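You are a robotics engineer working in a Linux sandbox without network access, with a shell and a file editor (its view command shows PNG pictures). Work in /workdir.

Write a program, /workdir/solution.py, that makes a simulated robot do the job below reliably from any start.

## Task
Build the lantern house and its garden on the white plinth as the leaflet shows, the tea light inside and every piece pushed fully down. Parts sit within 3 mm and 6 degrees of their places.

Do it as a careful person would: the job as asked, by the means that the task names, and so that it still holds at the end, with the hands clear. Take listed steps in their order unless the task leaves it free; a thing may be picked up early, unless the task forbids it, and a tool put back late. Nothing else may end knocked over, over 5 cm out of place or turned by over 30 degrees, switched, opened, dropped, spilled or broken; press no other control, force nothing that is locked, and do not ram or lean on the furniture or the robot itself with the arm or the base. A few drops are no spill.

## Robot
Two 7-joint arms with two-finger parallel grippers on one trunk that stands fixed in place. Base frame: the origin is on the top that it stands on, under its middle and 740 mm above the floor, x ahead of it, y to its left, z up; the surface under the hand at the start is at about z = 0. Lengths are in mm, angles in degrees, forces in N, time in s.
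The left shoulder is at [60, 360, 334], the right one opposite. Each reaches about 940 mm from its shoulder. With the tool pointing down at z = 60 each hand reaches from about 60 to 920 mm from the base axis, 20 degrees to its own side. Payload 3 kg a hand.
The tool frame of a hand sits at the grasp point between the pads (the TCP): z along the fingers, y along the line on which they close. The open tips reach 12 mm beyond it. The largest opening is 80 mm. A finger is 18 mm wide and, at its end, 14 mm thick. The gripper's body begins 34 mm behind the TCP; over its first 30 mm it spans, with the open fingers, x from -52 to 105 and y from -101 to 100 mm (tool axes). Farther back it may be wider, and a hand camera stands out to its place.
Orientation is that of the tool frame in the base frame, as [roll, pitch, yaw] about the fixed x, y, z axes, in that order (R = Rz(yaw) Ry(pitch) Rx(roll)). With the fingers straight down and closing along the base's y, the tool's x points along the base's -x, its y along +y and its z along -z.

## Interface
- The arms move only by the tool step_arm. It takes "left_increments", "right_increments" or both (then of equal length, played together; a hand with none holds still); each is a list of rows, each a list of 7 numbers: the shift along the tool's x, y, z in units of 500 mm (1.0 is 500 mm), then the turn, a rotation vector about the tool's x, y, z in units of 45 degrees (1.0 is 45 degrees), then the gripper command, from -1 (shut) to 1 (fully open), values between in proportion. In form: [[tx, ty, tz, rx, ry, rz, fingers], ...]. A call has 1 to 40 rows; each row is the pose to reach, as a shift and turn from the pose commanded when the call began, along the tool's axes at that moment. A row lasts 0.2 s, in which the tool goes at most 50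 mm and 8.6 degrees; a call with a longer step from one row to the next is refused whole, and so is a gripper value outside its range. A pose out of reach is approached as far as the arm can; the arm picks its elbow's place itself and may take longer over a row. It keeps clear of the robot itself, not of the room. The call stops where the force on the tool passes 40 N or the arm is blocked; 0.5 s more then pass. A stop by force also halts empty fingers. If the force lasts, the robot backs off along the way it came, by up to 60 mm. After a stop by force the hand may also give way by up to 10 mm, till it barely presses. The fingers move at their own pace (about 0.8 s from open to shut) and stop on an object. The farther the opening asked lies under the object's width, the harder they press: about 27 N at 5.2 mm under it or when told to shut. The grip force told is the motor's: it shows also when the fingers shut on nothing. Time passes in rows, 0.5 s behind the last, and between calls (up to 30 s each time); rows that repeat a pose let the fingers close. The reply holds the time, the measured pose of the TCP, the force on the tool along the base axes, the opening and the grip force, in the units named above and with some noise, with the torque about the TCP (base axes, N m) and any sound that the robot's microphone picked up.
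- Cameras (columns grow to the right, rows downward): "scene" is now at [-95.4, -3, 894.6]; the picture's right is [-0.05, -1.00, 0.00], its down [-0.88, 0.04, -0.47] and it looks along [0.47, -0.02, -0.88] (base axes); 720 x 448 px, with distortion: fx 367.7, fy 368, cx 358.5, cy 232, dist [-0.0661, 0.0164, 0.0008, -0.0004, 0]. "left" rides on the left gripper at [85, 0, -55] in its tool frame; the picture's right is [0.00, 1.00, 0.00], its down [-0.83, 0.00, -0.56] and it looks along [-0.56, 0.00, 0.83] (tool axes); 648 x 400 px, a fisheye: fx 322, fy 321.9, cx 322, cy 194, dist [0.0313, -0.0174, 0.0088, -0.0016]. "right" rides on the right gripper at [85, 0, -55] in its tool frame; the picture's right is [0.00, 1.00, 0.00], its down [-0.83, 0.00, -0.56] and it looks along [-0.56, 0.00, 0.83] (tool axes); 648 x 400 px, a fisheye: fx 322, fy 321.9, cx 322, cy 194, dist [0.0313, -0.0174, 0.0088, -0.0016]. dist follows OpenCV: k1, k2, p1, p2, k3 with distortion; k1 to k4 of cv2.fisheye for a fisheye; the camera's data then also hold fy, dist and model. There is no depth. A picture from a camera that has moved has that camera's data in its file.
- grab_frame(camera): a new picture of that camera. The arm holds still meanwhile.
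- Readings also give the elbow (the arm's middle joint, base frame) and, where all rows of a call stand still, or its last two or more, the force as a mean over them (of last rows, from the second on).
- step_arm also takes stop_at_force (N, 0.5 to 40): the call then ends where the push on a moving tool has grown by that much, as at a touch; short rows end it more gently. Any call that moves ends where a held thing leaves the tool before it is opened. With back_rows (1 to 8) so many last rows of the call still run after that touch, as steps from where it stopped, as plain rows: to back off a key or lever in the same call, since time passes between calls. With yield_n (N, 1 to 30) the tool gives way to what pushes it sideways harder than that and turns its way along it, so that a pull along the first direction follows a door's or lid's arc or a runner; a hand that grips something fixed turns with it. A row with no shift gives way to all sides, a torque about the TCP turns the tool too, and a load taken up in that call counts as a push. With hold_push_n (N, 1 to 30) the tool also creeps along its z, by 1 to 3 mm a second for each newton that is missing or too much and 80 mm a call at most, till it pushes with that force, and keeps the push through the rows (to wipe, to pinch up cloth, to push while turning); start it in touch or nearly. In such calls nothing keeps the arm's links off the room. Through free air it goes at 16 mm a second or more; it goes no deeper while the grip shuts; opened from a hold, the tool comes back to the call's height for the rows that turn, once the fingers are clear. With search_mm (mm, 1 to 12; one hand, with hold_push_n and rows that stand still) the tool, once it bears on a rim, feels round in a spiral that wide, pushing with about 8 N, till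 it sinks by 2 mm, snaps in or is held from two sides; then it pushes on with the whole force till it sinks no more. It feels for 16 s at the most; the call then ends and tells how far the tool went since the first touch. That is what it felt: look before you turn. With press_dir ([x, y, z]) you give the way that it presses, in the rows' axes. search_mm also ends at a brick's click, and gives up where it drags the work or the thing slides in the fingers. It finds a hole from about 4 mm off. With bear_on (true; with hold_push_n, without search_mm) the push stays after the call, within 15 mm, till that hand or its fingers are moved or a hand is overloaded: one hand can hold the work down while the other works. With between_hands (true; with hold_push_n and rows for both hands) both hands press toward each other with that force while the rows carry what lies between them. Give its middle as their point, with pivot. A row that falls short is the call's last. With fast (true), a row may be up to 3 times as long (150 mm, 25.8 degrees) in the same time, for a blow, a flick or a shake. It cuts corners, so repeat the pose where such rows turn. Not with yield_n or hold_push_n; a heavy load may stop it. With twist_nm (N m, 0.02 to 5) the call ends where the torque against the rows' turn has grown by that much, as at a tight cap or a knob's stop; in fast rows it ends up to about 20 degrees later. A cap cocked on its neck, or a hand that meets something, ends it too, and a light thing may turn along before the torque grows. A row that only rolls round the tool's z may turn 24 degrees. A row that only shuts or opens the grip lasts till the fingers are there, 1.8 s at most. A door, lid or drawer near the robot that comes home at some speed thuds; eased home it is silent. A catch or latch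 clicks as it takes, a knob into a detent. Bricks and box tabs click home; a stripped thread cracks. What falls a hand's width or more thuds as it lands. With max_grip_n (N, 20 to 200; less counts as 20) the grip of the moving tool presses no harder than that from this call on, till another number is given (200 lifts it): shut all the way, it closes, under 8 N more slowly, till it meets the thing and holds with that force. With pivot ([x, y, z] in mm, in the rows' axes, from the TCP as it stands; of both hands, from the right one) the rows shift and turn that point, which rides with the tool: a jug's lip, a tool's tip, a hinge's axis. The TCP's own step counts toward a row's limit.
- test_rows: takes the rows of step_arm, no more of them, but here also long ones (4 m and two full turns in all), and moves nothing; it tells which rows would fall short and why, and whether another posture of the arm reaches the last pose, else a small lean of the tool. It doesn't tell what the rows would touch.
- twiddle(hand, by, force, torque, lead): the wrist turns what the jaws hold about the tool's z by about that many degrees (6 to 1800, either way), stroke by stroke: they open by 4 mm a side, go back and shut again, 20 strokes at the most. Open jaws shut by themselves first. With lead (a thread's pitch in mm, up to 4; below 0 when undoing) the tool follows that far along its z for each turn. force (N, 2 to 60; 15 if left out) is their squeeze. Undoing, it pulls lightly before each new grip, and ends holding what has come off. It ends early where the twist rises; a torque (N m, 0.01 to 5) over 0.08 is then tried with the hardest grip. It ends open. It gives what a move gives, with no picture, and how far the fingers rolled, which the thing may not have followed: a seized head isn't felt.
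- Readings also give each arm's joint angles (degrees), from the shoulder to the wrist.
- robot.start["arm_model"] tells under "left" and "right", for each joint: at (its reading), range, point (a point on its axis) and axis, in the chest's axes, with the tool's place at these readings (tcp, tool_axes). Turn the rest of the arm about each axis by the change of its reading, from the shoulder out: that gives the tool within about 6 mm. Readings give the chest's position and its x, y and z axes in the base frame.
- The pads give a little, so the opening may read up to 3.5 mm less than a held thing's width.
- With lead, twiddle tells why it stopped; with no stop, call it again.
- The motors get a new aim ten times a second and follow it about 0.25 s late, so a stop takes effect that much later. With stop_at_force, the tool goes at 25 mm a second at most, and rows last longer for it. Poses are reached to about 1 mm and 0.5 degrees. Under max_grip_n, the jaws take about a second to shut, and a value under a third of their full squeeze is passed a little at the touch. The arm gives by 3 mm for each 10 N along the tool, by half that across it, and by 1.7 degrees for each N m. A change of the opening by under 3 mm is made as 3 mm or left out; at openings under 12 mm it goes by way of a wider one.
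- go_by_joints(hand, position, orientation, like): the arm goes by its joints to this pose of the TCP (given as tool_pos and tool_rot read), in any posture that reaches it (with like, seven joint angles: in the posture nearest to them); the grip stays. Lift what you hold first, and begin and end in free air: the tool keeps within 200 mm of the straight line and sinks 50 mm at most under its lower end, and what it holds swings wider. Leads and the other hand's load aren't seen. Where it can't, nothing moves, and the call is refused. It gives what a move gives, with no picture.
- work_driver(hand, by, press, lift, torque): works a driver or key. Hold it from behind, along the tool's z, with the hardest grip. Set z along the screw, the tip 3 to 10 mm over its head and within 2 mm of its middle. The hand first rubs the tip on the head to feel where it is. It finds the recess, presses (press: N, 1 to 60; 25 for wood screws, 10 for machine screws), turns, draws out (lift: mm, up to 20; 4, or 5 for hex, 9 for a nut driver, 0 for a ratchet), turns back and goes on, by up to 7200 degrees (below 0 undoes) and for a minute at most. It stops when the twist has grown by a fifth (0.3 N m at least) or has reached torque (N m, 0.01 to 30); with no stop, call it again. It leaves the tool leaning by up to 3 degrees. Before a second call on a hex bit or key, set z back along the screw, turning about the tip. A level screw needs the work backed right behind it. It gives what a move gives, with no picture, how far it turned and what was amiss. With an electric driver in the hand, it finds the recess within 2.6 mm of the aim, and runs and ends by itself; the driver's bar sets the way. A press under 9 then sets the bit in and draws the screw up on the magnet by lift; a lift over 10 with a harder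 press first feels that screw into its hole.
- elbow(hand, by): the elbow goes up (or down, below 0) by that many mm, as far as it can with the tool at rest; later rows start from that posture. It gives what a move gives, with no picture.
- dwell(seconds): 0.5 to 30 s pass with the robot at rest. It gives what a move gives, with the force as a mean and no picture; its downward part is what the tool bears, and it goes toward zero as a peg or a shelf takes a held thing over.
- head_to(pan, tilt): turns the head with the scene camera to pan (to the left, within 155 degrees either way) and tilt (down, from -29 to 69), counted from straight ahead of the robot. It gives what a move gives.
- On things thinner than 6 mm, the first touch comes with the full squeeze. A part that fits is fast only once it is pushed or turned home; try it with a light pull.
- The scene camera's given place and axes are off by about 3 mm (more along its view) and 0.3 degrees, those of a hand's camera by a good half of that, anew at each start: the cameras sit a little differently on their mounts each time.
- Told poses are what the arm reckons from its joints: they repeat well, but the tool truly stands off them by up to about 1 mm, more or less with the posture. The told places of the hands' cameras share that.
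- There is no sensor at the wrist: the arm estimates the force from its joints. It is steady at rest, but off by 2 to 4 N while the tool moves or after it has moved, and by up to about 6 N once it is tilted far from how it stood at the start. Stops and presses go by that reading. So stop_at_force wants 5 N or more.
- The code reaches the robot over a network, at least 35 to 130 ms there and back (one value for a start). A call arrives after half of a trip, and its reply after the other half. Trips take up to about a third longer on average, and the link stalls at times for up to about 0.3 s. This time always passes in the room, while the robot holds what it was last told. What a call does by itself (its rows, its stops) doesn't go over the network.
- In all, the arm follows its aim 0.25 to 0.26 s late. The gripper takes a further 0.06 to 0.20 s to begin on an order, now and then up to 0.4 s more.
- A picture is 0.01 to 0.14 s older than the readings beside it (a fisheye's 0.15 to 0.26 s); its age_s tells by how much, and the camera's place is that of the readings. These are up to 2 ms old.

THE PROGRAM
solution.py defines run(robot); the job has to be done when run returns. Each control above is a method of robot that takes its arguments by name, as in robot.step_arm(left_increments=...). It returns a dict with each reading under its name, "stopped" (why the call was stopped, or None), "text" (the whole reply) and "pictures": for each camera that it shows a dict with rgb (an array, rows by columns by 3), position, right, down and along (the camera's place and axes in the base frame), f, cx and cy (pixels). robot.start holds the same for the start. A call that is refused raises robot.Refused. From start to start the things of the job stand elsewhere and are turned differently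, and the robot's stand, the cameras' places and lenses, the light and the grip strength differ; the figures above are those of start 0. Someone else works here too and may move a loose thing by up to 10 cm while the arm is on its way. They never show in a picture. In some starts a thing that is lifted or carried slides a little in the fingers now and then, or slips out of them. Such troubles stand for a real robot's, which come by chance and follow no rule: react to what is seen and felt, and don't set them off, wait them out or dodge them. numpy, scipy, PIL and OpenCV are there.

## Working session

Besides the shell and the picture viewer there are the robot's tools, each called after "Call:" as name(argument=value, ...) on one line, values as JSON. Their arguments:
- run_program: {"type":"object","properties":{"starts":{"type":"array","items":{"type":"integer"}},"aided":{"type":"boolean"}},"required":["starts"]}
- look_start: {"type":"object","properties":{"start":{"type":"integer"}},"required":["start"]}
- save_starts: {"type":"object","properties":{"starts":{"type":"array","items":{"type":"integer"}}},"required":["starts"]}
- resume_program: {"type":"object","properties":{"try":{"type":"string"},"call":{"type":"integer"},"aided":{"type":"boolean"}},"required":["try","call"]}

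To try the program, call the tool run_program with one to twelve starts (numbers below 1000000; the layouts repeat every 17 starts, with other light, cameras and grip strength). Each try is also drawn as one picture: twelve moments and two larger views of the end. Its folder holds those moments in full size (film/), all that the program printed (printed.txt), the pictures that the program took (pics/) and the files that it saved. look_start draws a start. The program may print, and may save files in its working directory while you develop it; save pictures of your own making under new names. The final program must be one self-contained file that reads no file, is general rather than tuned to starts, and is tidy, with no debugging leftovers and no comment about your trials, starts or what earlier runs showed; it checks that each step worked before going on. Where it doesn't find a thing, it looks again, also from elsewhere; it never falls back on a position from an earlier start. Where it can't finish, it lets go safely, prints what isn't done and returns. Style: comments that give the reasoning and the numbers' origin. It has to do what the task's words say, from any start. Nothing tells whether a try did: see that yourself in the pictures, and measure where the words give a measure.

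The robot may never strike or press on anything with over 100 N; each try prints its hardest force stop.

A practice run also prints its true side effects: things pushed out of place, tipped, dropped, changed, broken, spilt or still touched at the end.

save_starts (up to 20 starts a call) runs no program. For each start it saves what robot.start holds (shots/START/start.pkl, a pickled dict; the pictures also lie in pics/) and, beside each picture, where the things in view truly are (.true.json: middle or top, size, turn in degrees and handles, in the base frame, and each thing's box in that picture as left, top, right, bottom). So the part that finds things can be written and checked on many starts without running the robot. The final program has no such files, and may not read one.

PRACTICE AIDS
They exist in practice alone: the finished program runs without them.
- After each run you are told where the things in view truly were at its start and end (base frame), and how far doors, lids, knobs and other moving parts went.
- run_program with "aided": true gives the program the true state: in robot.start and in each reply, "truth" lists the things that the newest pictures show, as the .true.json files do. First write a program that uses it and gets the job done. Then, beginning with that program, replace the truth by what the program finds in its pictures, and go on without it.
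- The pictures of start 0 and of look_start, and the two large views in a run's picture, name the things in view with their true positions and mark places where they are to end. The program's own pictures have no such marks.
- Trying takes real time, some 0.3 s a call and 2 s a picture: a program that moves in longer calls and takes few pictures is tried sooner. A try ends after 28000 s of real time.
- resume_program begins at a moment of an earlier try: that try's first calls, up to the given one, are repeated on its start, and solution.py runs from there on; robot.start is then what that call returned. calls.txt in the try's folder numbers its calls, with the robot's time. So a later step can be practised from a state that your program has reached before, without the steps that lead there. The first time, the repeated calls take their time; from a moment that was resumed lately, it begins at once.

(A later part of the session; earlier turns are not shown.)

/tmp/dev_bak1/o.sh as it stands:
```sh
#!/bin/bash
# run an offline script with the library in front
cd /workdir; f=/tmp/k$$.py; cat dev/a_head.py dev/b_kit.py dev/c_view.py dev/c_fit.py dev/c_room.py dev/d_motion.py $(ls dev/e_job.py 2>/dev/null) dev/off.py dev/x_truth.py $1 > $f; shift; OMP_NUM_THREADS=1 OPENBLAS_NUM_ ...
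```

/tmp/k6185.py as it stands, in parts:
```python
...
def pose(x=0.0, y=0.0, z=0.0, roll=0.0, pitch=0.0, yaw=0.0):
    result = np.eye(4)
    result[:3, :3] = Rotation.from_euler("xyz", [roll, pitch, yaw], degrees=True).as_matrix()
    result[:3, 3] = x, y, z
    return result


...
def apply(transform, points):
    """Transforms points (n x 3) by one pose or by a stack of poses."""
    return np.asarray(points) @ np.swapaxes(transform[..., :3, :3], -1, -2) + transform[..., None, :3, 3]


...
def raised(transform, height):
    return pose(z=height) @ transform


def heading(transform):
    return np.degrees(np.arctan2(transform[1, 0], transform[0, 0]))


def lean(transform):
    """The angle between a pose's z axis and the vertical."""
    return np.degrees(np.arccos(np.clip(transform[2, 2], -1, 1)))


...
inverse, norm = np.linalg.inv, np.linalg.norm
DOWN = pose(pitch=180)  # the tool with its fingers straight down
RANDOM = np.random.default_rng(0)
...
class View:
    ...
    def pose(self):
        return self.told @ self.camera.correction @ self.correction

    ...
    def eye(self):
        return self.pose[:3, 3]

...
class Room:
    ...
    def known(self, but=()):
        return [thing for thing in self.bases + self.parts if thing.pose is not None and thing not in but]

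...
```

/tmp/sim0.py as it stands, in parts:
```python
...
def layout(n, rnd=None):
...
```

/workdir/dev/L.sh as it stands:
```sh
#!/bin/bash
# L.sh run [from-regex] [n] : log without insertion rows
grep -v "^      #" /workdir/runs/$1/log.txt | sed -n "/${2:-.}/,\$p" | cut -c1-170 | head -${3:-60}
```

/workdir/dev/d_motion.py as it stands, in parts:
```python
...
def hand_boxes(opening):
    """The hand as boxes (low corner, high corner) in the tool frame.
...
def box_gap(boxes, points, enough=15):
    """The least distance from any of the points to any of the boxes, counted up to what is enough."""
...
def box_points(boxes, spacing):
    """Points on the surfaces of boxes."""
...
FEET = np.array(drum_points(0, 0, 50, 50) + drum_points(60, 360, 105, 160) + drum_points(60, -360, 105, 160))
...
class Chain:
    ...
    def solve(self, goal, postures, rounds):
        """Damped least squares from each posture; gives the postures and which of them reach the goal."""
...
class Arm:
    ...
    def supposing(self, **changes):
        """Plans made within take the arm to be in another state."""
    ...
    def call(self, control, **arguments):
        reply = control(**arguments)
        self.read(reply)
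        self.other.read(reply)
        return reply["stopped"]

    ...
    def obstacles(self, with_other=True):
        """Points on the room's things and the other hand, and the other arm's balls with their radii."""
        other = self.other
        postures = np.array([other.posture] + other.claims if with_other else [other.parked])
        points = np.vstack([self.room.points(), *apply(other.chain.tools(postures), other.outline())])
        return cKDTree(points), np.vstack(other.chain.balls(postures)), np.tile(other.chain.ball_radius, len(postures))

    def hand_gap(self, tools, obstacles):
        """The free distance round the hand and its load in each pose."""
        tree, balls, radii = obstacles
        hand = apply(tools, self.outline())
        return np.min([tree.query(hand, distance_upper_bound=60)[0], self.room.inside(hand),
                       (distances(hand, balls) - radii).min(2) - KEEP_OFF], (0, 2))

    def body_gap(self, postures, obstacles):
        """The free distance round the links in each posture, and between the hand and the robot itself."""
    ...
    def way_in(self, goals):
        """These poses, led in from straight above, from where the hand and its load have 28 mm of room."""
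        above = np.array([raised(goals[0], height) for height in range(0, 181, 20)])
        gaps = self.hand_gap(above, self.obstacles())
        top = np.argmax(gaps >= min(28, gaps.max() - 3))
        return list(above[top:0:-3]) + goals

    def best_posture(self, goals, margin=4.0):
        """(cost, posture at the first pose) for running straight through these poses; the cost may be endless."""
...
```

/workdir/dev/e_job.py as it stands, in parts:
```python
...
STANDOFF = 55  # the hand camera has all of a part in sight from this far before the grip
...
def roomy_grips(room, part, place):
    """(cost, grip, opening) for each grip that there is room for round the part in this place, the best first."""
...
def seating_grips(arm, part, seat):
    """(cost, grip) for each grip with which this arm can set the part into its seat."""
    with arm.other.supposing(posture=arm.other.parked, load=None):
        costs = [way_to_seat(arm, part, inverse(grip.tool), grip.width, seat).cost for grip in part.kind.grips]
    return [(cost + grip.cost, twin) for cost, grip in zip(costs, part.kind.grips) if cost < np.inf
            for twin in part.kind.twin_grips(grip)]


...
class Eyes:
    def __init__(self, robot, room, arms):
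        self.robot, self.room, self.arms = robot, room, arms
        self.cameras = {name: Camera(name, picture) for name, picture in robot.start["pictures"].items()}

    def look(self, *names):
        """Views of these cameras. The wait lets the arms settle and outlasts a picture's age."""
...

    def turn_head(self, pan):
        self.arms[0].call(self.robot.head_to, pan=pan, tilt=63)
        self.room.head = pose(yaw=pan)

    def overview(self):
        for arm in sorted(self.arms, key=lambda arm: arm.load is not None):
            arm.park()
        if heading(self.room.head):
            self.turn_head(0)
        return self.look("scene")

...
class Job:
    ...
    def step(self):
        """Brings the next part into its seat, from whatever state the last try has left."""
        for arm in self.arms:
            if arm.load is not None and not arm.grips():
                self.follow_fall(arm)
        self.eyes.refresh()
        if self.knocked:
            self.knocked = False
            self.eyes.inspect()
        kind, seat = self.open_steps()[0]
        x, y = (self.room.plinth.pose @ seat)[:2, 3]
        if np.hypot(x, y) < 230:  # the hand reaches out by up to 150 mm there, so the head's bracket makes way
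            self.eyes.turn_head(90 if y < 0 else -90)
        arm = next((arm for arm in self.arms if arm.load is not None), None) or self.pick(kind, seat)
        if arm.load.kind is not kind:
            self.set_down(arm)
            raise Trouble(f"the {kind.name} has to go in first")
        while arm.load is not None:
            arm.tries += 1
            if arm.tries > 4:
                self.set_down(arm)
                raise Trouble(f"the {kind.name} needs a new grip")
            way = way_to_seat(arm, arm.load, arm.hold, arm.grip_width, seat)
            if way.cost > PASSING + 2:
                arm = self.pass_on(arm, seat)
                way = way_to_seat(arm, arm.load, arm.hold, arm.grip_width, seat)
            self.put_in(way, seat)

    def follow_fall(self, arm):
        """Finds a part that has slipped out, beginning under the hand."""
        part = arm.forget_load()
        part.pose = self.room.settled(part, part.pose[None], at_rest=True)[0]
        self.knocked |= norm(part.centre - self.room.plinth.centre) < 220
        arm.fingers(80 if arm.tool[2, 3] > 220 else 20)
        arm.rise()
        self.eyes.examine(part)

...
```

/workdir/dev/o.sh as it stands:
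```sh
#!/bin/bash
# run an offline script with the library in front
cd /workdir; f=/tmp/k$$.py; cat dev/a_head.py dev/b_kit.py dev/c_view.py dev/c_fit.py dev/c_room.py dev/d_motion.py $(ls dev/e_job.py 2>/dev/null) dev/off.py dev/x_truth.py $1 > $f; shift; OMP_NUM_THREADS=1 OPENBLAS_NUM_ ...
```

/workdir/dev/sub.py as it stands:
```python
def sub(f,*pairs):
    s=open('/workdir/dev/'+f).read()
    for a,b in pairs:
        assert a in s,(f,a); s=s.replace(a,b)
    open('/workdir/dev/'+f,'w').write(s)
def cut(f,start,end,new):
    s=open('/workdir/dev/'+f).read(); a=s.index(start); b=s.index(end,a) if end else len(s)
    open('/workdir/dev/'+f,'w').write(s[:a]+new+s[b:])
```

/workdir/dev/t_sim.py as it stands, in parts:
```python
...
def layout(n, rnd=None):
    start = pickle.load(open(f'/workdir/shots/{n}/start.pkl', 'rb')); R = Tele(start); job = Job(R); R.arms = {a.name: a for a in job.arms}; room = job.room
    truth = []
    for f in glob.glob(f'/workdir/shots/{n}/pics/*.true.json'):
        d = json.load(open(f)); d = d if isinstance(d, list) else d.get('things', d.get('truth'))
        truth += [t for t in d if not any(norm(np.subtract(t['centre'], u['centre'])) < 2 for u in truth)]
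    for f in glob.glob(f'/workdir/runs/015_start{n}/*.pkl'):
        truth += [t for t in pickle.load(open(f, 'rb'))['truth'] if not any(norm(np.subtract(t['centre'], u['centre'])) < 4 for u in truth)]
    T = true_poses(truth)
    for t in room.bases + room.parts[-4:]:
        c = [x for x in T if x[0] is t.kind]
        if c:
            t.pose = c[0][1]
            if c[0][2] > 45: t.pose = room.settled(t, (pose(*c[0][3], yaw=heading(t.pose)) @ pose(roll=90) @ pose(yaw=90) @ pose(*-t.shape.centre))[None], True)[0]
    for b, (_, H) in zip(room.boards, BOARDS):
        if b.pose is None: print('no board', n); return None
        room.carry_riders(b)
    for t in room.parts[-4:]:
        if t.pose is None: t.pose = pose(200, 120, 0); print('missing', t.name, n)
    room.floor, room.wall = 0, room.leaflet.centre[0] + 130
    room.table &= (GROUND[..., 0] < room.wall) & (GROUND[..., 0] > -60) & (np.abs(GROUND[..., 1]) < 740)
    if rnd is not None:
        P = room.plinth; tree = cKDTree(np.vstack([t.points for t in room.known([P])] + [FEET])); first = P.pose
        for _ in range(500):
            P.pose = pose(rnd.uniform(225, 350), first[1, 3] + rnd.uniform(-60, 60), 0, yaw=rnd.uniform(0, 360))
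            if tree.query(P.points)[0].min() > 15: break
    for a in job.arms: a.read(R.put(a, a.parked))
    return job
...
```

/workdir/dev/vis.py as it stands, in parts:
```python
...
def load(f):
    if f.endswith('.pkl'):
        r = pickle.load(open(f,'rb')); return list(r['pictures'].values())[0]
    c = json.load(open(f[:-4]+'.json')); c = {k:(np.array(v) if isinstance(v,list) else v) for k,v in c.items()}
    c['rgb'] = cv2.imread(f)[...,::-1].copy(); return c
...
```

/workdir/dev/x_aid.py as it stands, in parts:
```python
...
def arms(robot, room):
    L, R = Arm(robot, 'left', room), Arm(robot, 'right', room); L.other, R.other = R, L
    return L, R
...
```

```bash
cd /workdir; PYTHONPATH=dev python3 - <<'E'
from sub import *
cut('dev/t_sim.py',"    truth = []\n","    for b, (_, H) in zip","""    L = pickle.load(open('/workdir/dev/layouts.pkl', 'rb'))
    if n not in L: return None
    for t, p in zip(room.bases + room.parts[-4:], L[n][:4] + L[n][-4:]): t.pose = p
""")
sub('dev/e_job.py',("""        x, y = (self.room.plinth.pose @ seat)[:2, 3]
        if np.hypot(x, y) < 230:  # the hand reaches out by up to 150 mm there, so the head's bracket makes way
            self.eyes.turn_head(90 if y < 0 else -90)
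""","""        self.make_way(kind, seat)
"""),("""    def follow_fall(self, arm):""",'''    def make_way(self, kind, seat):
        """Turns the head if its bracket keeps both hands from the seat."""
        room, costs = self.room, {}
        if norm((room.plinth.pose @ seat)[:2, 3]) < 230:  # bracket and hand together reach no farther
            part = next(part for part in room.parts if part.kind is kind and part.base is not room.plinth)
            for pan in (0, 90, -90):
                if min(costs.values(), default=np.inf) > 12:
                    room.head = pose(yaw=pan)
                    costs[pan] = min((cost for arm in self.arms for cost, _ in seating_grips(arm, part, seat)),
                                     default=np.inf)
            room.head = np.eye(4)
            self.eyes.turn_head(min(costs, key=costs.get))

    def follow_fall(self, arm):'''),
("""    def turn_head(self, pan):
        self.arms[0].call(self.robot.head_to, pan=pan, tilt=63)
        self.room.head = pose(yaw=pan)
""","""    def turn_head(self, pan):
        if pan != self.pan:
            self.arms[0].call(self.robot.head_to, pan=pan, tilt=63)
            self.pan, self.room.head = pan, pose(yaw=pan)
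"""),
("""        if heading(self.room.head):
            self.turn_head(0)
        return""","""        self.turn_head(0)
        return"""),
("""picture in robot.start["pictures"].items()}
""","""picture in robot.start["pictures"].items()}
        self.pan = None  # of the head, as last commanded
"""))
E
cat dev/sub.py; sed -n 12,24p dev/t_sim.py
(timeout 570 dev/o.sh dev/t_sim.py '[4,10,14]' > /tmp/a.txt 2>&1 &  timeout 570 dev/o.sh dev/t_sim.py '[15,13,16]' > /tmp/b.txt 2>&1; wait); cat /tmp/a.txt /tmp/b.txt
```

```text
def sub(f,*pairs):
    s=open('/workdir/dev/'+f).read()
    for a,b in pairs:
        assert a in s,(f,a); s=s.replace(a,b)
    open('/workdir/dev/'+f,'w').write(s)
def cut(f,start,end,new):
    s=open('/workdir/dev/'+f).read(); a=s.index(start); b=s.index(end,a) if end else len(s)
    open('/workdir/dev/'+f,'w').write(s[:a]+new+s[b:])
        a = s.arms['left' if 'left_increments' in k else 'right']; rows = k[a.name + '_increments']; q = a.posture[None]
        for r in rows[::-4][::-1]: q = a.chain.solve(a.tool @ twist(np.array(r[:6]) * [500, 500, 500, 45, 45, 45]), q, 10)[0]
        s.put(a, q[0]); o = (rows[-1][6] + 1) * 40; s.r[a.name + '_width'] = o if o > 0 else a.width if a.load is not None else s.expect; return s.r
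def layout(n, rnd=None):
    start = pickle.load(open(f'/workdir/shots/{n}/start.pkl', 'rb')); R = Tele(start); job = Job(R); R.arms = {a.name: a for a in job.arms}; room = job.room
    truth = []
    for f in glob.glob(f'/workdir/shots/{n}/pics/*.true.json'):
        d = json.load(open(f)); d = d if isinstance(d, list) else d.get('things', d.get('truth'))
        truth += [t for t in d if not any(norm(np.subtract(t['centre'], u['centre'])) < 2 for u in truth)]
    for f in glob.glob(f'/workdir/runs/015_start{n}/*.pkl'):
        truth += [t for t in pickle.load(open(f, 'rb'))['truth'] if not any(norm(np.subtract(t['centre'], u['centre'])) < 4 for u in truth)]
    T = true_poses(truth)
    for t in room.bases + room.parts[-4:]:
4 [247. -53.] 179 185s H ~ chimR25 PASS_ON H darkL24 PASS_ON SET_DOWN <the dark fir half lay badly in the fingers> H PASS_ON SET_DOWN <the dark fir half lay badly in the fingers> H darkL10 ~ ~ ~ ~ ~ H <there was no room to set the pale fir half in> H <there was no room to set the pale fir half in> H <there was no room to set the pale fir half in> FAIL H pickR14 H ~ ~ ~ <the left arm finds no free way> H ~
10 [ 234. -104.] -86 167s ~ chimR27 PASS_ON ~ paleR10 ~ ~ pickR27 ~ ~ H pickR13 ~ ~ ~ ~
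no board 14
15 [296.  82.] -88 205s tea inf SHOVE <there was no room to grip the tea light> tea inf SHOVE <there was no room to grip the tea light> tea inf SHOVE <there was no room to grip the tea light> FAIL sideR56 PASS_ON SET_DOWN <the side wall lay badly in the fingers> ~ ~ ~ pickR13
no board 13
16 [263.  27.] 15 129s H chimR13 H darkR10 ~ H PASS_ON SET_DOWN <the pale fir half lay badly in the fingers> H paleR17 snowR20 PASS_ONTraceback (most recent call last):
  File "<stdin>", line 2, in <module>
  File "/workdir/dev/sub.py", line 7, in cut
    s=open('/workdir/dev/'+f).read(); a=s.index(start); b=s.index(end,a) if end else len(s)
      ~~~~^^^^^^^^^^^^^^^^^^^
FileNotFoundError: [Errno 2] No such file or directory: '/workdir/dev/dev/t_sim.py'
```

```bash
cd /workdir; PYTHONPATH=dev python3 - <<'E'
from sub import *
cut('t_sim.py',"    truth = []\n","    for b, (_, H) in zip","""    L = pickle.load(open('/workdir/dev/layouts.pkl', 'rb'))
    if n not in L: return None
    for t, p in zip(room.bases + room.parts[-4:], L[n][:4] + L[n][-4:]): t.pose = p
""")
sub('e_job.py',("""        x, y = (self.room.plinth.pose @ seat)[:2, 3]
        if np.hypot(x, y) < 230:  # the hand reaches out by up to 150 mm there, so the head's bracket makes way
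            self.eyes.turn_head(90 if y < 0 else -90)
""","""        self.make_way(kind, seat)
"""),("""    def follow_fall(self, arm):""",'''    def make_way(self, kind, seat):
        """Turns the head if its bracket keeps both hands from the seat."""
        room, costs = self.room, {}
        if norm((room.plinth.pose @ seat)[:2, 3]) < 230:  # bracket and hand together reach no farther
            part = next(part for part in room.parts if part.kind is kind and part.base is not room.plinth)
            for pan in (0, 90, -90):
                if min(costs.values(), default=np.inf) > 12:
                    room.head = pose(yaw=pan)
                    costs[pan] = min((cost for arm in self.arms for cost, _ in seating_grips(arm, part, seat)),
                                     default=np.inf)
            room.head = np.eye(4)
            self.eyes.turn_head(min(costs, key=costs.get))

    def follow_fall(self, arm):'''),
("""    def turn_head(self, pan):
        self.arms[0].call(self.robot.head_to, pan=pan, tilt=63)
        self.room.head = pose(yaw=pan)
""","""    def turn_head(self, pan):
        if pan != self.pan:
            self.arms[0].call(self.robot.head_to, pan=pan, tilt=63)
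            self.pan, self.room.head = pan, pose(yaw=pan)
"""),
("""        if heading(self.room.head):
            self.turn_head(0)
        return""","""        self.turn_head(0)
        return"""),
("""picture in robot.start["pictures"].items()}
""","""picture in robot.start["pictures"].items()}
        self.pan = None  # of the head, as last commanded
"""))
E
grep -n "tea" runs/024_start32/log.txt | head -20; dev/L.sh 024_start32 "== #59" 30
```

```text
9:  locate* tea light [7] False [s0.84 c1.00 g0.92 e0.21] [  -8.9 -303.5   14.6] yaw -40 lean 137 TRUE d [-201.9 -729.5  -12.4] tilt 0 [4.3 4.1 4. ] 1.2s
14:  locate* tea light [47] False [s0.86 c1.00 g0.92 e0.26] [  -4.7 -304.9   13.7] yaw -67 lean 133 TRUE d [-197.7 -730.9  -13.3] tilt 0 [4.5 4.1 4.1] 1.1s
15:  locate* tea light [50, 53] True [s0.92 c0.75 g0.31 e0.91] [193.8 424.6  27.8] yaw 59 lean 2 TRUE d [ 0.8 -1.4  0.8] tilt 0 [5.1 3.4 3.4] 2.3s
16:  locate* tea light [56, 59] True [s0.92 c0.59 g0.21 e0.83] [193.3 425.2  26.5] yaw 16 lean 1 TRUE d [ 0.3 -0.8 -0.5] tilt 0 [4.2 3.6 3.5] 2.1s
17:  locate tea light [56, 59] True [s0.92 c0.59 g0.20 e0.82] [193.  424.8  26. ] yaw 13 lean 1 TRUE d [ 0.  -1.2 -1. ] tilt 0 [4.1] 0.2s
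18:== #59 tea light t=129.3 cpu=43
21:  locate* tea light [65, 68] True [s0.93 c0.59 g0.20 e0.85] [192.4 425.4  26.1] yaw 10 lean 2 TRUE d [-0.6 -0.6 -0.9] tilt 0 [4.2 4.1 3.8] 2.4s
22:  locate tea light [65, 68] True [s0.93 c0.60 g0.20 e0.86] [192.5 425.4  26.2] yaw 9 lean 2 TRUE d [-0.5 -0.6 -0.8] tilt 0 [4.3] 0.2s
24:  locate tea light [65, 68, 74] True [s0.93 c0.67 g0.26 e0.88] [193.2 424.3  26.6] yaw 11 lean 1 TRUE d [ 0.2 -1.7 -0.4] tilt 0 [4.6] 0.3s
32:  hold tea light [92, 93] [s0.82 c0.88 g0.13 e0.72] [ 0.3  0.8 -0.4  0.8  3.3 -0.5] w 7.9 TRUE d [-1.3 -0.9  0.3] tilt 1
39:  confirm tea light [102, 103] True [s0.90 c0.87 g0.20 e0.72] [ 0.7  0.5 -0.  -0.   0.  -0.4] 0.9 TRUE d [-0.7 -0.7  0.1] tilt 0
== #59 tea light t=129.3 cpu=43
  aim left True 5.0s
  aim left True 4.6s
  locate* tea light [65, 68] True [s0.93 c0.59 g0.20 e0.85] [192.4 425.4  26.1] yaw 10 lean 2 TRUE d [-0.6 -0.6 -0.9] tilt 0 [4.2 4.1 3.8] 2.4s
  locate tea light [65, 68] True [s0.93 c0.60 g0.20 e0.86] [192.5 425.4  26.2] yaw 9 lean 2 TRUE d [-0.5 -0.6 -0.8] tilt 0 [4.3] 0.2s
  plan 23.0 ('left', 9, 29, 15, 2) 6.5s
  locate tea light [65, 68, 74] True [s0.93 c0.67 g0.26 e0.88] [193.2 424.3  26.6] yaw 11 lean 1 TRUE d [ 0.2 -1.7 -0.4] tilt 0 [4.6] 0.3s
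  #77 take w 7.9 [s0.93 c0.82 g0.39 e0.89]
    #82 REFUSED go_by_joints: it found no way there; nothing moved
REFUSED left [  53.8   -3.6  -47.4  145.9 -108.7  -27.9  -30.3] [  41.3    8.3    4.4  150.     6.8   36.2 -167.7] [ -9.1 -40.8  -8.1 145.5  -5.2  75.1   0.9]
    #83 REFUSED go_by_joints: it found no way there; nothing moved
REFUSED left [  53.8   -3.6  -47.4  145.9 -108.7  -27.9  -30.3] [ 47.6   2.3 -21.5 148.  -51.    4.1 -99. ] [ -9.1 -40.8  -8.1 145.5  -5.2  75.1   0.9]
    #85 REFUSED go_by_joints: it found no way there; nothing moved
REFUSED left [ 58.7  -0.1 -42.8 145.  -87.3 -12.3 -57.2] [ 47.6   2.3 -21.5 148.  -51.    4.1 -99. ] [ -9.1 -40.8  -8.1 145.5  -5.2  75.1   0.9]
  hold tea light [92, 93] [s0.82 c0.88 g0.13 e0.72] [ 0.3  0.8 -0.4  0.8  3.3 -0.5] w 7.9 TRUE d [-1.3 -0.9  0.3] tilt 1
    #96 step_arm ['stopped in row 2 (left hand): the force on the tool changed by as much as was asked; the commanded pose now li']
  confirm tea light [102, 103] True [s0.90 c0.87 g0.20 e0.72] [ 0.7  0.5 -0.  -0.   0.  -0.4] 0.9 TRUE d [-0.7 -0.7  0.1] tilt 0
== #104 door gable t=218.7 cpu=70
  locate door gable [110] True [s0.91 c0.82 g0.77 e0.71] [-0.1  0.8  0.1  0.  -0.   0.1] 0.8 TRUE d [ 0.2 -1.3 -0.1] tilt 0 dyaw 0.0
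  plan 4.6 ('right', 4, 24, 15, 3) 4.2s
  locate door gable [110, 118] True [s0.90 c0.84 g0.74 e0.71] [-0.2  0.1  0.3  0.  -0.   0.1] 0.4 TRUE d [ 1.1 -0.1 -0.1] tilt 0 dyaw 0.1
  #121 take w 3.6 [s0.51 c0.94 g0.41 e0.78]
  hold door gable [129, 130] [s0.86 c0.86 g0.77 e0.85] [ 0.7 -0.8  0.  -0.1 -0.1 -0. ] w 3.6 TRUE d [ 0.9 -0.1 -0.2] tilt 0 dyaw 0.5
    #133 step_arm ['stopped in row 3 (right hand): the force on the tool changed by as much as was asked; the commanded pose now l']
  confirm door gable [141, 142] True [s0.92 c0.82 g0.77 e0.81] [-0.3  0.  -0.  -0.   0.  -0.1] 0.3 TRUE d [ 1.6 -0.5 -0. ] tilt 0 dyaw 0.4
== #144 window gable t=291.7 cpu=81
  locate window gable [151] True [s0.92 c0.87 g0.79 e0.80] [-0.1 -0.3  0.  -0.   0.  -0.3] 0.3 TRUE d [ 0.7 -0.9  0.1] tilt 0 dyaw -0.2
  plan 2.3 ('left', 4, 24, 0, 3) 0.3s
  locate window gable [151, 156] True [s0.92 c0.89 g0.79 e0.80] [-0.3  0.2  0.3 -0.  -0.  -0.1] 0.5 TRUE d [ 0.4 -0.7  0.1] tilt 0 dyaw 0.0
  #159 take w 3.6 [s0.52 c0.98 g0.62 e0.76]
```

View /workdir/runs/024_start32/film.png

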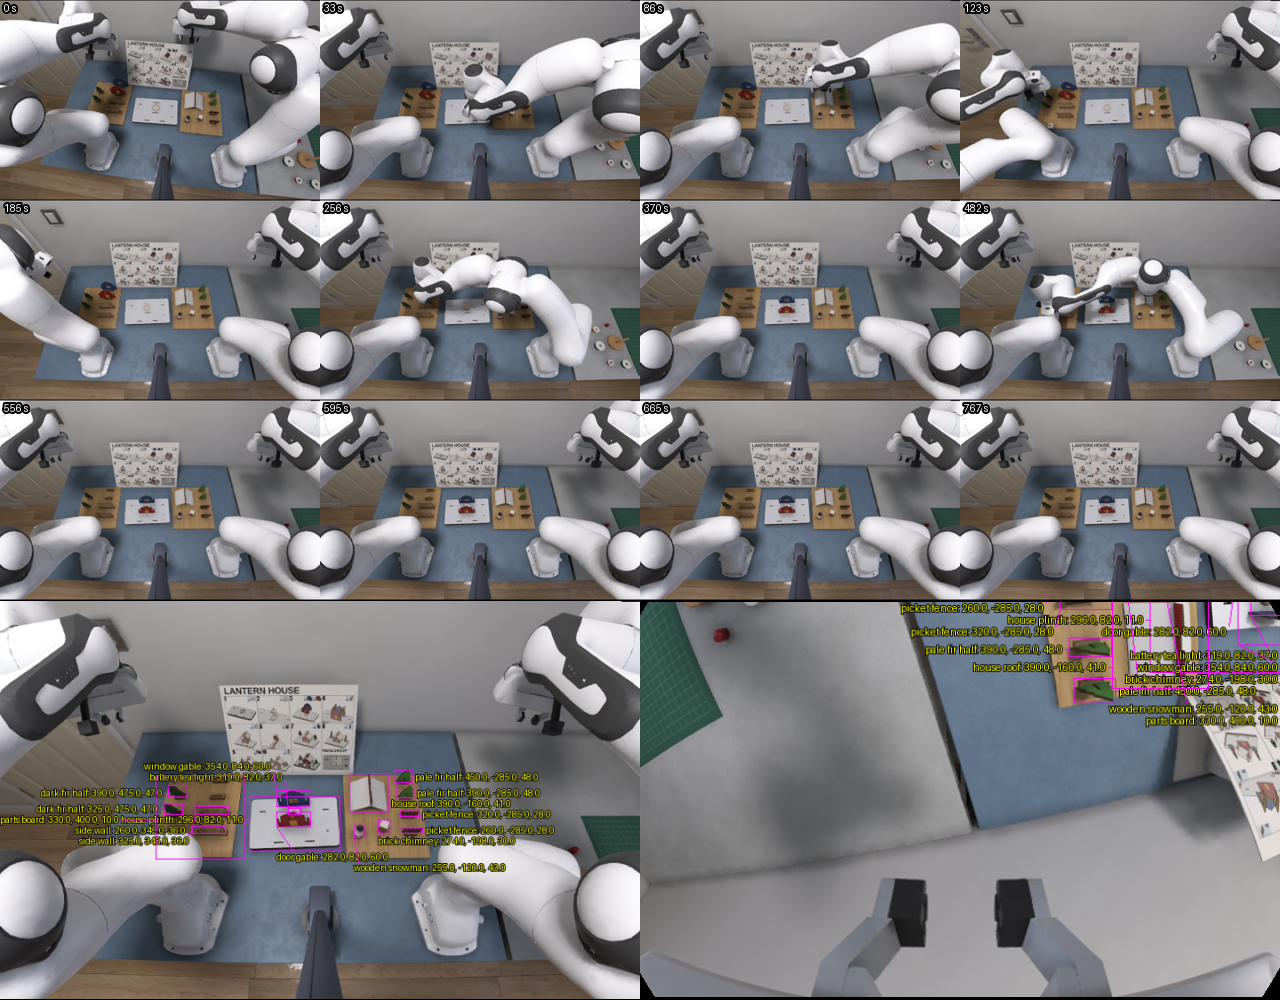

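```bash
cd /workdir; sed 's/^if __name__.*/if False:/' dev/t_sim.py > /tmp/sim0.py; cat /tmp/sim0.py dev/t_why.py > /tmp/simw.py; cat > /tmp/t.py <<'E'
job=layout(15); room=job.room; t=room.parts[-1]; print(t.centre)
ch=roomy_grips(room,t,t.pose); print(len(ch))
for c,g,o in ch[:40]:
    tool=t.pose@g.tool; out=[]
    for arm in job.arms:
        with arm.supposing(width=o):
            goals=arm.way_in([tool@pose(z=-STANDOFF),tool]); cc=arm.best_posture(goals)[0]
            Q,ok=arm.chain.solve(tool,RANDOM.uniform(arm.chain.low,arm.chain.high,(300,7)),50)
            out.append(f'{arm.name[0]} c{cc:.0f} n{ok.sum()} gap{arm.body_gap(Q[ok],arm.obstacles()).max() if ok.any() else -99:.0f} h{arm.hand_gap(goals[0][None],arm.obstacles())[0]:.0f}')
    print(f'{c:.1f} w{g.width} o{o} lean {lean(tool@DOWN):.0f} to {np.degrees(np.arctan2(-tool[1,2],-tool[0,2])):.0f} cam {heading(tool):.0f}',out)
E
cat /tmp/simw.py /tmp/t.py > /tmp/p1.py; dev/o.sh /tmp/p1.py
```

```text
[193.03 424.78  26.  ]
0
```

```bash
cd /workdir; for r in 025_start32 026_start32 027_start32; do echo == $r; cut -c1-200 runs/$r/log.txt | head -40; sed -n '/^def experiment/,$p' runs/$r/solution.py | head -30; done; sed -n 72,80p runs/024_start32/calls.txt | cut -c1-250; dev/L.sh 024_start32 "side wall t=" 30
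```

```text
== 025_start32
('right', -50, 90, 20) right hand would fall short: row 10, 11, 12, 13, 14, 15, 16, 17, 18 (row 10: the arm would meet the robot's body; short by 4.0 mm and 0.0 degrees; no clear posture reaches the l
('right', -50, 90, 60) right hand would fall short: row 10, 11, 12, 13, 14, 15, 16, 17, 18 (row 10: the arm would meet the robot's body; short by 3.0 mm and 0.0 degrees; no clear posture reaches the l
('right', -50, 90, 100) right hand would fall short: row 11, 12, 13, 14, 15, 16, 17, 18 (row 11: the arm would meet the robot's body; short by 5.0 mm and 0.0 degrees; no clear posture reaches the last
('right', -50, 90, 140) right hand would fall short: row 18 (row 18: the arm would meet the other arm; short by 3.0 mm and 0.0 degrees; no clear posture reaches the last pose from here; it does with t
('right', -50, 90, 200) right hand would fall short: row 10, 11, 12, 13, 14, 15, 16, 17, 18 (row 10: the arm would meet the other arm; short by 4.0 mm and 0.0 degrees; no clear posture reaches the las
('right', -50, -90, 20) right hand would fall short: row 11, 12, 13, 14, 15, 16, 17, 18 (row 11: the arm would meet the robot's body; short by 6.0 mm and 0.0 degrees; no clear posture reaches the last
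('right', -50, -90, 60) right hand would fall short: row 11, 12, 13, 14, 15, 16, 17, 18 (row 11: the arm would meet the robot's body; short by 6.0 mm and 0.0 degrees; no clear posture reaches the last
('right', -50, -90, 100) right hand would fall short: row 11, 12, 13, 14, 15, 16, 17, 18 (row 11: the arm would meet the robot's body; short by 6.0 mm and 0.0 degrees; no clear posture reaches the las
('right', -50, -90, 140) right hand would fall short: row 17, 18 (row 17: the arm would meet the other arm; short by 4.0 mm and 0.0 degrees; no clear posture reaches the last pose from here; it does w
('right', -50, -90, 200) right hand would fall short: row 9, 10, 11, 12, 13, 14, 15, 16, 17, 18 (row 9: the arm would meet the other arm; short by 5.0 mm and 0.0 degrees; no clear posture reaches the 
('right', -25, 90, 20) right hand would fall short: row 10, 11, 12, 13, 14, 15, 16, 17, 18 (row 10: the arm would meet the robot's body; short by 4.0 mm and 0.0 degrees; no clear posture reaches the l
('right', -25, 90, 60) right hand would fall short: row 10, 11, 12, 13, 14, 15, 16, 17, 18 (row 10: the arm would meet the robot's body; short by 3.0 mm and 0.0 degrees; no clear posture reaches the l
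('right', -25, 90, 100) right hand would fall short: row 11, 12, 13, 14, 15, 16, 17, 18 (row 11: the arm would meet the robot's body; short by 5.0 mm and 0.0 degrees; no clear posture reaches the last
('right', -25, 90, 140) right hand would fall short: row 18 (row 18: the arm would meet the other arm; short by 5.0 mm and 0.0 degrees; no clear posture reaches the last pose from here; it does with t
('right', -25, 90, 200) right hand would fall short: row 16, 17, 18 (row 16: the arm would meet the other arm; short by 4.0 mm and 0.0 degrees; no clear posture reaches the last pose from here; it doe
('right', -25, -90, 20) right hand would fall short: row 11, 12, 13, 14, 15, 16, 17, 18 (row 11: the arm would meet the robot's body; short by 5.0 mm and 0.0 degrees; no clear posture reaches the last
('right', -25, -90, 60) right hand would fall short: row 11, 12, 13, 14, 15, 16, 17, 18 (row 11: the arm would meet the robot's body; short by 5.0 mm and 0.0 degrees; no clear posture reaches the last
('right', -25, -90, 100) right hand would fall short: row 11, 12, 13, 14, 15, 16, 17, 18 (row 11: the arm would meet the other arm; short by 5.0 mm and 0.0 degrees; no clear posture reaches the last p
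('right', -25, -90, 140) right hand would fall short: row 18 (row 18: the arm would meet the other arm; short by 4.0 mm and 0.0 degrees; no clear posture reaches the last pose from here; it does with 
('right', -25, -90, 200) right hand would fall short: row 16, 17, 18 (row 16: the arm would meet the other arm; short by 4.0 mm and 0.0 degrees; no clear posture reaches the last pose from here; it do
right 0 90 none
right 0 -90 none
('left', -30, 90, 20) left hand would fall short: row 11, 12, 13, 14, 15, 16, 17, 18 (row 11: the arm would meet the robot's body; short by 6.0 mm and 0.0 degrees; no clear posture reaches the last po
('left', -30, 90, 60) left hand would fall short: row 5, 6, 7, 8, 9, 10, 11, 12, 13, 14, 15, 16, 17, 18 (row 5: joint 4 at its end (1 is at the shoulder); short by 7.0 mm and 0.0 degrees; no clear pos
('left', -30, 90, 100) left hand would fall short: row 2, 3, 4, 5, 6, 7, 8, 9, 10, 11, 12, 13, 14, 15, 16, 17, 18 (row 2: joint 4 at its end (1 is at the shoulder); short by 13.0 mm and 0.0 degrees; n
('left', -30, 90, 140) left hand would fall short: row 2, 3, 4, 5, 6, 7, 8, 9, 10, 11, 12, 13, 14, 15, 16, 17, 18 (row 2: joint 4 at its end (1 is at the shoulder); short by 15.0 mm and 0.0 degrees; n
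('left', -30, 90, 200) left hand would fall short: row 3, 4, 5, 6, 7, 8, 9, 10, 11, 12, 13, 14, 15, 16, 17, 18 (row 3: joint 2, 4 at its end (1 is at the shoulder); short by 4.0 mm and 0.0 degrees; no
('left', -30, -90, 20) left hand would fall short: row 1, 2, 3, 4, 5, 6, 7, 8, 9, 10, 11, 12, 13, 14, 15, 16, 17, 18 (row 1: the arm would meet the robot's body; short by 152.0 mm and 0.0 degrees; no 
('left', -30, -90, 60) left hand would fall short: row 1, 2, 3, 4, 5, 6, 7, 8, 9, 10, 11, 12, 13, 14, 15, 16, 17, 18 (row 1: the arm would meet the robot's body; short by 112.0 mm and 0.0 degrees; no 
('left', -30, -90, 100) left hand would fall short: row 1, 2, 3, 4, 5, 6, 7, 8, 9, 10, 11, 12, 13, 14, 15, 16, 17, 18 (row 1: the arm would meet the robot's body; short by 72.0 mm and 0.0 degrees; no 
('left', -30, -90, 140) left hand would fall short: row 1, 2, 3, 4, 5, 6, 7, 8, 9, 10, 11, 12, 13, 14, 15, 16, 17, 18 (row 1: the arm would meet the robot's body; short by 32.0 mm and 0.0 degrees; no 
('left', -30, -90, 200) left hand would fall short: row 2, 3, 4, 5, 6, 7, 8, 9, 10, 11, 12, 13, 14, 15, 16, 17, 18 (row 2: the arm would meet the robot's body; short by 14.0 mm and 0.0 degrees; no cle
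left 0 90 none
('left', 0, -90, 20) left hand would fall short: row 1, 2, 3, 4, 5, 6, 7, 8, 9, 10, 11, 12, 13, 14, 15, 16, 17, 18 (row 1: the arm would meet the robot's body; short by 152.0 mm and 0.0 degrees; no cl
('left', 0, -90, 60) left hand would fall short: row 1, 2, 3, 4, 5, 6, 7, 8, 9, 10, 11, 12, 13, 14, 15, 16, 17, 18 (row 1: the arm would meet the robot's body; short by 111.0 mm and 0.0 degrees; no cl
('left', 0, -90, 100) left hand would fall short: row 1, 2, 3, 4, 5, 6, 7, 8, 9, 10, 11, 12, 13, 14, 15, 16, 17, 18 (row 1: the arm would meet the robot's body; short by 72.0 mm and 0.0 degrees; no cl
('left', 0, -90, 140) left hand would fall short: row 1, 2, 3, 4, 5, 6, 7, 8, 9, 10, 11, 12, 13, 14, 15, 16, 17, 18 (row 1: the arm would meet the robot's body; short by 31.0 mm and 0.0 degrees; no cl
('left', 0, -90, 200) left hand would fall short: row 2, 3, 4, 5, 6, 7, 8, 9, 10, 11, 12, 13, 14, 15, 16, 17, 18 (row 2: the arm would meet the robot's body; short by 13.0 mm and 0.0 degrees; no clear
('left', 30, 90, 20) left hand would fall short: row 12, 13, 14, 15, 16, 17, 18 (row 12: the arm would meet the robot's body; short by 3.0 mm and 0.0 degrees; no clear posture reaches the last pose fr
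('left', 30, 90, 60) left hand would fall short: row 5, 6, 7, 8, 9, 10, 11, 12, 13, 14, 15, 16, 17, 18 (row 5: joint 4 at its end (1 is at the shoulder); short by 6.0 mm and 0.0 degrees; no clear post
def experiment(robot):
    job = Job(robot); L, R = job.arms; room = job.room
    for a in job.arms: a.move(raised(a.tool, max(0, 370 - a.tool[2, 3])))
    for a in job.arms: a.travel(a.parked)
    room.floor = 130
    out = []
    def probe(a, goals, tag):
        rows = [[*(between(a.tool, g) / [500, 500, 500, 45, 45, 45]).tolist(), -0.4] for g in goals]
        try: rep = robot.r.test_rows(**{a.name + '_increments': rows})
        except robot.Refused as e: print(tag, 'REF', e); return
        print(tag, rep['text'][:700].replace('\n', ' | ')); out.append((tag, a.name, a.posture, a.other.posture, goals, rep['text']))
    for a, bearings in ((R, (-50, -25, 0)), (L, (-30, 0, 30))):
        a.fingers(24)
        for b in bearings:
            for yaw in (90, -90):
                at = lambda r, z: pose(60, 360, 0, yaw=b) @ pose(r, 0, z, yaw=yaw) @ DOWN
                c, q = a.best_posture([at(270, 200)], 5)
                if q is None: print(a.name, b, yaw, 'none'); continue
                try: a.travel(q)
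                except Trouble as e: print(e); continue
                for z in (20, 60, 100, 140, 200):
                    probe(a, [at(270, z)] + [at(r, z) for r in range(245, 160, -5)], (a.name, b, yaw, z))
        a.travel(a.parked)
    pickle.dump(out, open('probe.pkl', 'wb'))
== 026_start32
Traceback (most recent call last):
  File "solution.py", line 2108, in run
    try: globals().get('experiment', real_run)(spy)
         ~~~~~~~~~~~~~~~~~~~~~~~~~~~~~~~~~~~~~^^^^^
  File "solution.py", line 2115, in experiment
    job = Job(robot); L, R = job.arms; room = job.room
  File "solution.py", line 2048, in w
    try: r = f(*a, **k)
             ~^^^^^^^^^
  File "solution.py", line 1730, in __init__
    left, right = self.arms = [Arm(robot, name, self.room) for name in ("left", "right")]
                               ~~~^^^^^^^^^^^^^^^^^^^^^^^^
  File "solution.py", line 1116, in __init__
    camera = robot.start["pictures"][name]
             ~~~~~~~~~~~~~~~~~~~~~~~^^^^^^
KeyError: 'left'
def experiment(robot):
    job = Job(robot); L, R = job.arms; room = job.room
    for a in job.arms: a.move(raised(a.tool, max(0, 370 - a.tool[2, 3])))
    for a in job.arms: a.travel(a.parked)
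    room.floor = 130
    out = []
    def probe(a, goals, tag):
        rows = [[*(between(a.tool, g) / [500, 500, 500, 45, 45, 45]).tolist(), -0.4] for g in goals]
        try: rep = robot.r.test_rows(**{a.name + '_increments': rows})
        except robot.Refused as e: print(tag, 'REF', e); return
        out.append((tag, a.name, a.posture, a.other.posture, goals, rep['text']))
    a = R; a.fingers(24)
    for yaw in (0, 90, -90, 180):
        for y in (0, -60, -90, -120):
            at = lambda x, z: pose(x, y, z, yaw=yaw) @ DOWN
            c, q = a.best_posture([at(250, 200)], 5)
            if q is None: print(a.name, y, yaw, 'none'); continue
            try: a.travel(q)
            except Trouble as e: print(e); continue
            for z in (20, 45, 70, 95, 120, 200):
                probe(a, [at(250, z)] + [at(r, z) for r in range(245, 60, -5)], (a.name, y, yaw, z))
    a.travel(a.parked)
    pickle.dump(out, open('probe.pkl', 'wb'))
== 027_start32
def experiment(robot):
    job = Job(robot); L, R = job.arms; room = job.room
    for a in job.arms: a.move(raised(a.tool, max(0, 370 - a.tool[2, 3])))
    for a in job.arms: a.travel(a.parked)
    room.floor = 130
    out = []
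    def probe(a, goals, tag):
        rows = [[*(between(a.tool, g) / [500, 500, 500, 45, 45, 45]).tolist(), -0.4] for g in goals]
        try: rep = robot.r.test_rows(**{a.name + '_increments': rows})
        except robot.Refused as e: print(tag, 'REF', e); return
        out.append((tag, a.name, a.posture, a.other.posture, goals, rep['text']))
    a = R; a.fingers(24)
    for yaw in (0, 90, -90, 180):
        for y in (0, -60, -90, -120):
            at = lambda x, z: pose(x, y, z, yaw=yaw) @ DOWN
            c, q = a.best_posture([at(250, 200)], 5)
            if q is None: print(a.name, y, yaw, 'none'); continue
            try: a.travel(q)
            except Trouble as e: print(e); continue
            for z in (20, 45, 70, 95, 120, 200):
                probe(a, [at(250, z)] + [at(r, z) for r in range(245, 60, -5)], (a.name, y, yaw, z))
    a.travel(a.parked)
    pickle.dump(out, open('probe.pkl', 'wb'))
72 172.4 s step_arm
73 173.6 s dwell
74 173.7 s grab_frame
75 175.3 s step_arm
76 177.3 s step_arm
77 178.6 s step_arm
78 180.2 s step_arm
79 181.3 s step_arm
80 185.1 s go_by_joints
== #178 side wall t=346.4 cpu=86
  locate side wall [185] True [s0.86 c0.93 g0.33 e0.76] [0.  0.9 0.  0.  0.  0.1] 0.9 TRUE d [-0.1 -1.  -0. ] tilt 0 dyaw 0.2
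  plan 6.3 ('right', 4, 24, 0, 2) 2.4s
  locate side wall [185, 192] True [s0.86 c0.94 g0.35 e0.70] [-0.1  0.4  0.3  0.1  0.  -0.1] 0.5 TRUE d [ 1.1 -0.6  0. ] tilt 0 dyaw -0.1
    #193 step_arm ["right hand out of reach, approached as far as the arm can: row 1 (row 1: the arm would meet the robot's body; "]
  #193 take w 23.6 [s0.76 c0.98 g0.37 e0.54]
Trying again, as the right arm did not arrive (out of reach).
== #193 side wall t=379.9 cpu=94
  locate house parts board [200] False [s0.38 c0.97 g0.93 e0.52] [330.9 399.4   9.9] yaw 0 lean 0 TRUE d [ 0.9 -0.6 -0.1] tilt 0 dyaw 0.4 [5.1 5.1] 0.2s
  locate side wall [200] True [s0.87 c0.91 g0.37 e0.77] [-0.1  1.1  0.1  0.   0.  -0.1] 1.1 TRUE d [-0.5 -1.  -0.2] tilt 0 dyaw 0.1
  plan 6.1 ('right', 4, 24, 0, 2) 2.3s
  locate side wall [200, 207] True [s0.88 c0.90 g0.34 e0.78] [-0.2  0.2  0.3  0.   0.  -0.1] 0.4 TRUE d [ 1.3 -0.2 -0. ] tilt 0 dyaw -0.1
    #208 step_arm ["right hand out of reach, approached as far as the arm can: row 1 (row 1: the arm would meet the robot's body; "]
  #208 take w 23.6 [s0.76 c0.90 g0.25 e0.80]
Trying again, as the right arm did not arrive (out of reach).
== #208 side wall t=412.9 cpu=101
  locate side wall [215] True [s0.84 c0.87 g0.23 e0.65] [-0.   0.1  0.1  0.   0.  -0.1] 0.1 TRUE d [ 0.8 -0.9 -0. ] tilt 0 dyaw -0.1
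  plan 10.2 ('right', 4, 24, 0, 2) 2.8s
  locate side wall [215, 222] True [s0.88 c0.90 g0.28 e0.64] [-0.1  0.3  0.2  0.   0.   0.1] 0.4 TRUE d [ 1.5 -0.7 -0.1] tilt 0 dyaw 0.1
    #223 step_arm ["right hand out of reach, approached as far as the arm can: row 1 (row 1: the arm would meet the robot's body; "]
  #223 take w 23.6 [s0.76 c0.99 g0.36 e0.56]
Trying again, as the right arm did not arrive (out of reach).
== #223 side wall t=450.2 cpu=109
  locate side wall [230] True [s0.85 c0.89 g0.33 e0.66] [-0.   1.   0.1  0.  -0.  -0.1] 1.0 TRUE d [-0.1 -0.8 -0.1] tilt 0 dyaw 0.0
  plan 16.2 ('right', 4, 24, 0, 2) 3.2s
  locate side wall [230, 237] True [s0.88 c0.87 g0.28 e0.63] [-0.2  0.3  0.2  0.1  0.  -0.2] 0.4 TRUE d [ 1.1 -0.5  0.1] tilt 0 dyaw -0.2
    #238 step_arm ["right hand out of reach, approached as far as the arm can: row 1 (row 1: the arm would meet the robot's body; "]
  #238 take w 23.6 [s0.76 c0.99 g0.40 e0.50]
Trying again, as the right arm did not arrive (out of reach).
== #238 side wall t=484.8 cpu=118
```

```bash
cd /workdir; cat > /tmp/t.py <<'E'
job=layout(15); room=job.room; t=room.parts[-1]; print(t.centre, t.pose)
v=pickle.load(open('/workdir/runs/024_start32/v0074.pkl','rb')); r=v['state']['reply']; tool=pose(*r['left_tool_pos'],*r['left_tool_rot'])@pose(z=STANDOFF); print(tool, r['left_joint angles'])
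for name,pts in [('feet',FEET)]+[(x.name,apply(x.pose,x.shape.dense)) for x in room.known([t])]:
    g=[box_gap(hand_boxes(29)[i:i+1],apply(inverse(tool),pts)) for i in range(9)]
    if min(g)<15: print(name,np.array(g))
res=[]
for grip in itertools.chain(*map(t.kind.twin_grips,t.kind.grips)):
    tool=t.pose@grip.tool
    if lean(tool@DOWN)<65:
        passed = [tool @ pose(z=-back) for back in (0, 15, 30, STANDOFF)] + [raised(tool, 20), raised(tool, 45)]
        b=hand_boxes(grip.width+8); pts=np.vstack([apply(x.pose,x.shape.dense) for x in room.known([t])])
        hp=np.vstack(apply(np.array(passed),box_points(b,6))); rr=norm(hp[:,:2]-[60,360],axis=1); 
        res.append((round(rr[hp[:,2]<160].min()), round(rr.min()), round(box_gap(b,np.vstack(apply(inverse(passed),pts)))), grip.width, round(lean(tool@DOWN)), round(np.degrees(np.arctan2(-tool[1,2],-tool[0,2]))), round(heading(tool))))
for x in sorted(res)[::-1][:25]: print(x)
E
cat /tmp/simw.py /tmp/t.py > /tmp/p1.py; dev/o.sh /tmp/p1.py
```

```text
[193.03 424.78  26.  ] [[  0.98  -0.22  -0.02 193.41]
 [  0.22   0.98  -0.02 425.08]
 [  0.02   0.01   1.     7.01]
 [  0.     0.     0.     1.  ]]
[[  0.36   0.93  -0.07 192.96]
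 [  0.9   -0.36  -0.23 425.87]
 [ -0.24   0.02  -0.97  41.  ]
 [  0.     0.     0.     1.  ]] [-2.8, 10.2, -47.9, 163.2, -149.8, -26.2, -11.5]
feet [15.   15.   15.   12.07  0.    0.59 15.   15.    0.  ]
(118, 118, 0, 38, 29, 11, 13)
(118, 118, 0, 9, 29, 11, 13)
(117, 117, 0, 38, 29, 43, 43)
(117, 117, 0, 9, 29, 43, 43)
(105, 105, 0, 38, 29, -20, -17)
(105, 105, 0, 9, 29, -20, -17)
(104, 104, 6, 38, 14, 10, 13)
(103, 103, 10, 9, 14, 10, 13)
(103, 103, 0, 38, 14, 43, 43)
(102, 102, 5, 9, 14, 43, 43)
(99, 99, 11, 9, 29, 74, 72)
(99, 99, 0, 38, 29, 74, 72)
(87, 87, 15, 9, 29, 74, -108)
(87, 87, 5, 38, 29, 74, -108)
(82, 82, 0, 38, 29, -20, 163)
(82, 82, 0, 38, 14, -22, -17)
(82, 82, 0, 9, 29, -20, 163)
(82, 82, 0, 9, 14, -22, -17)
(79, 79, 15, 9, 14, 76, 72)
(79, 79, 15, 9, 14, 76, -108)
(79, 79, 5, 38, 14, -22, 163)
(79, 79, 3, 38, 14, 76, 72)
(79, 79, 3, 38, 14, 76, -108)
(79, 77, 15, 9, 1, -142, 13)
(79, 77, 4, 38, 1, -142, 13)
```

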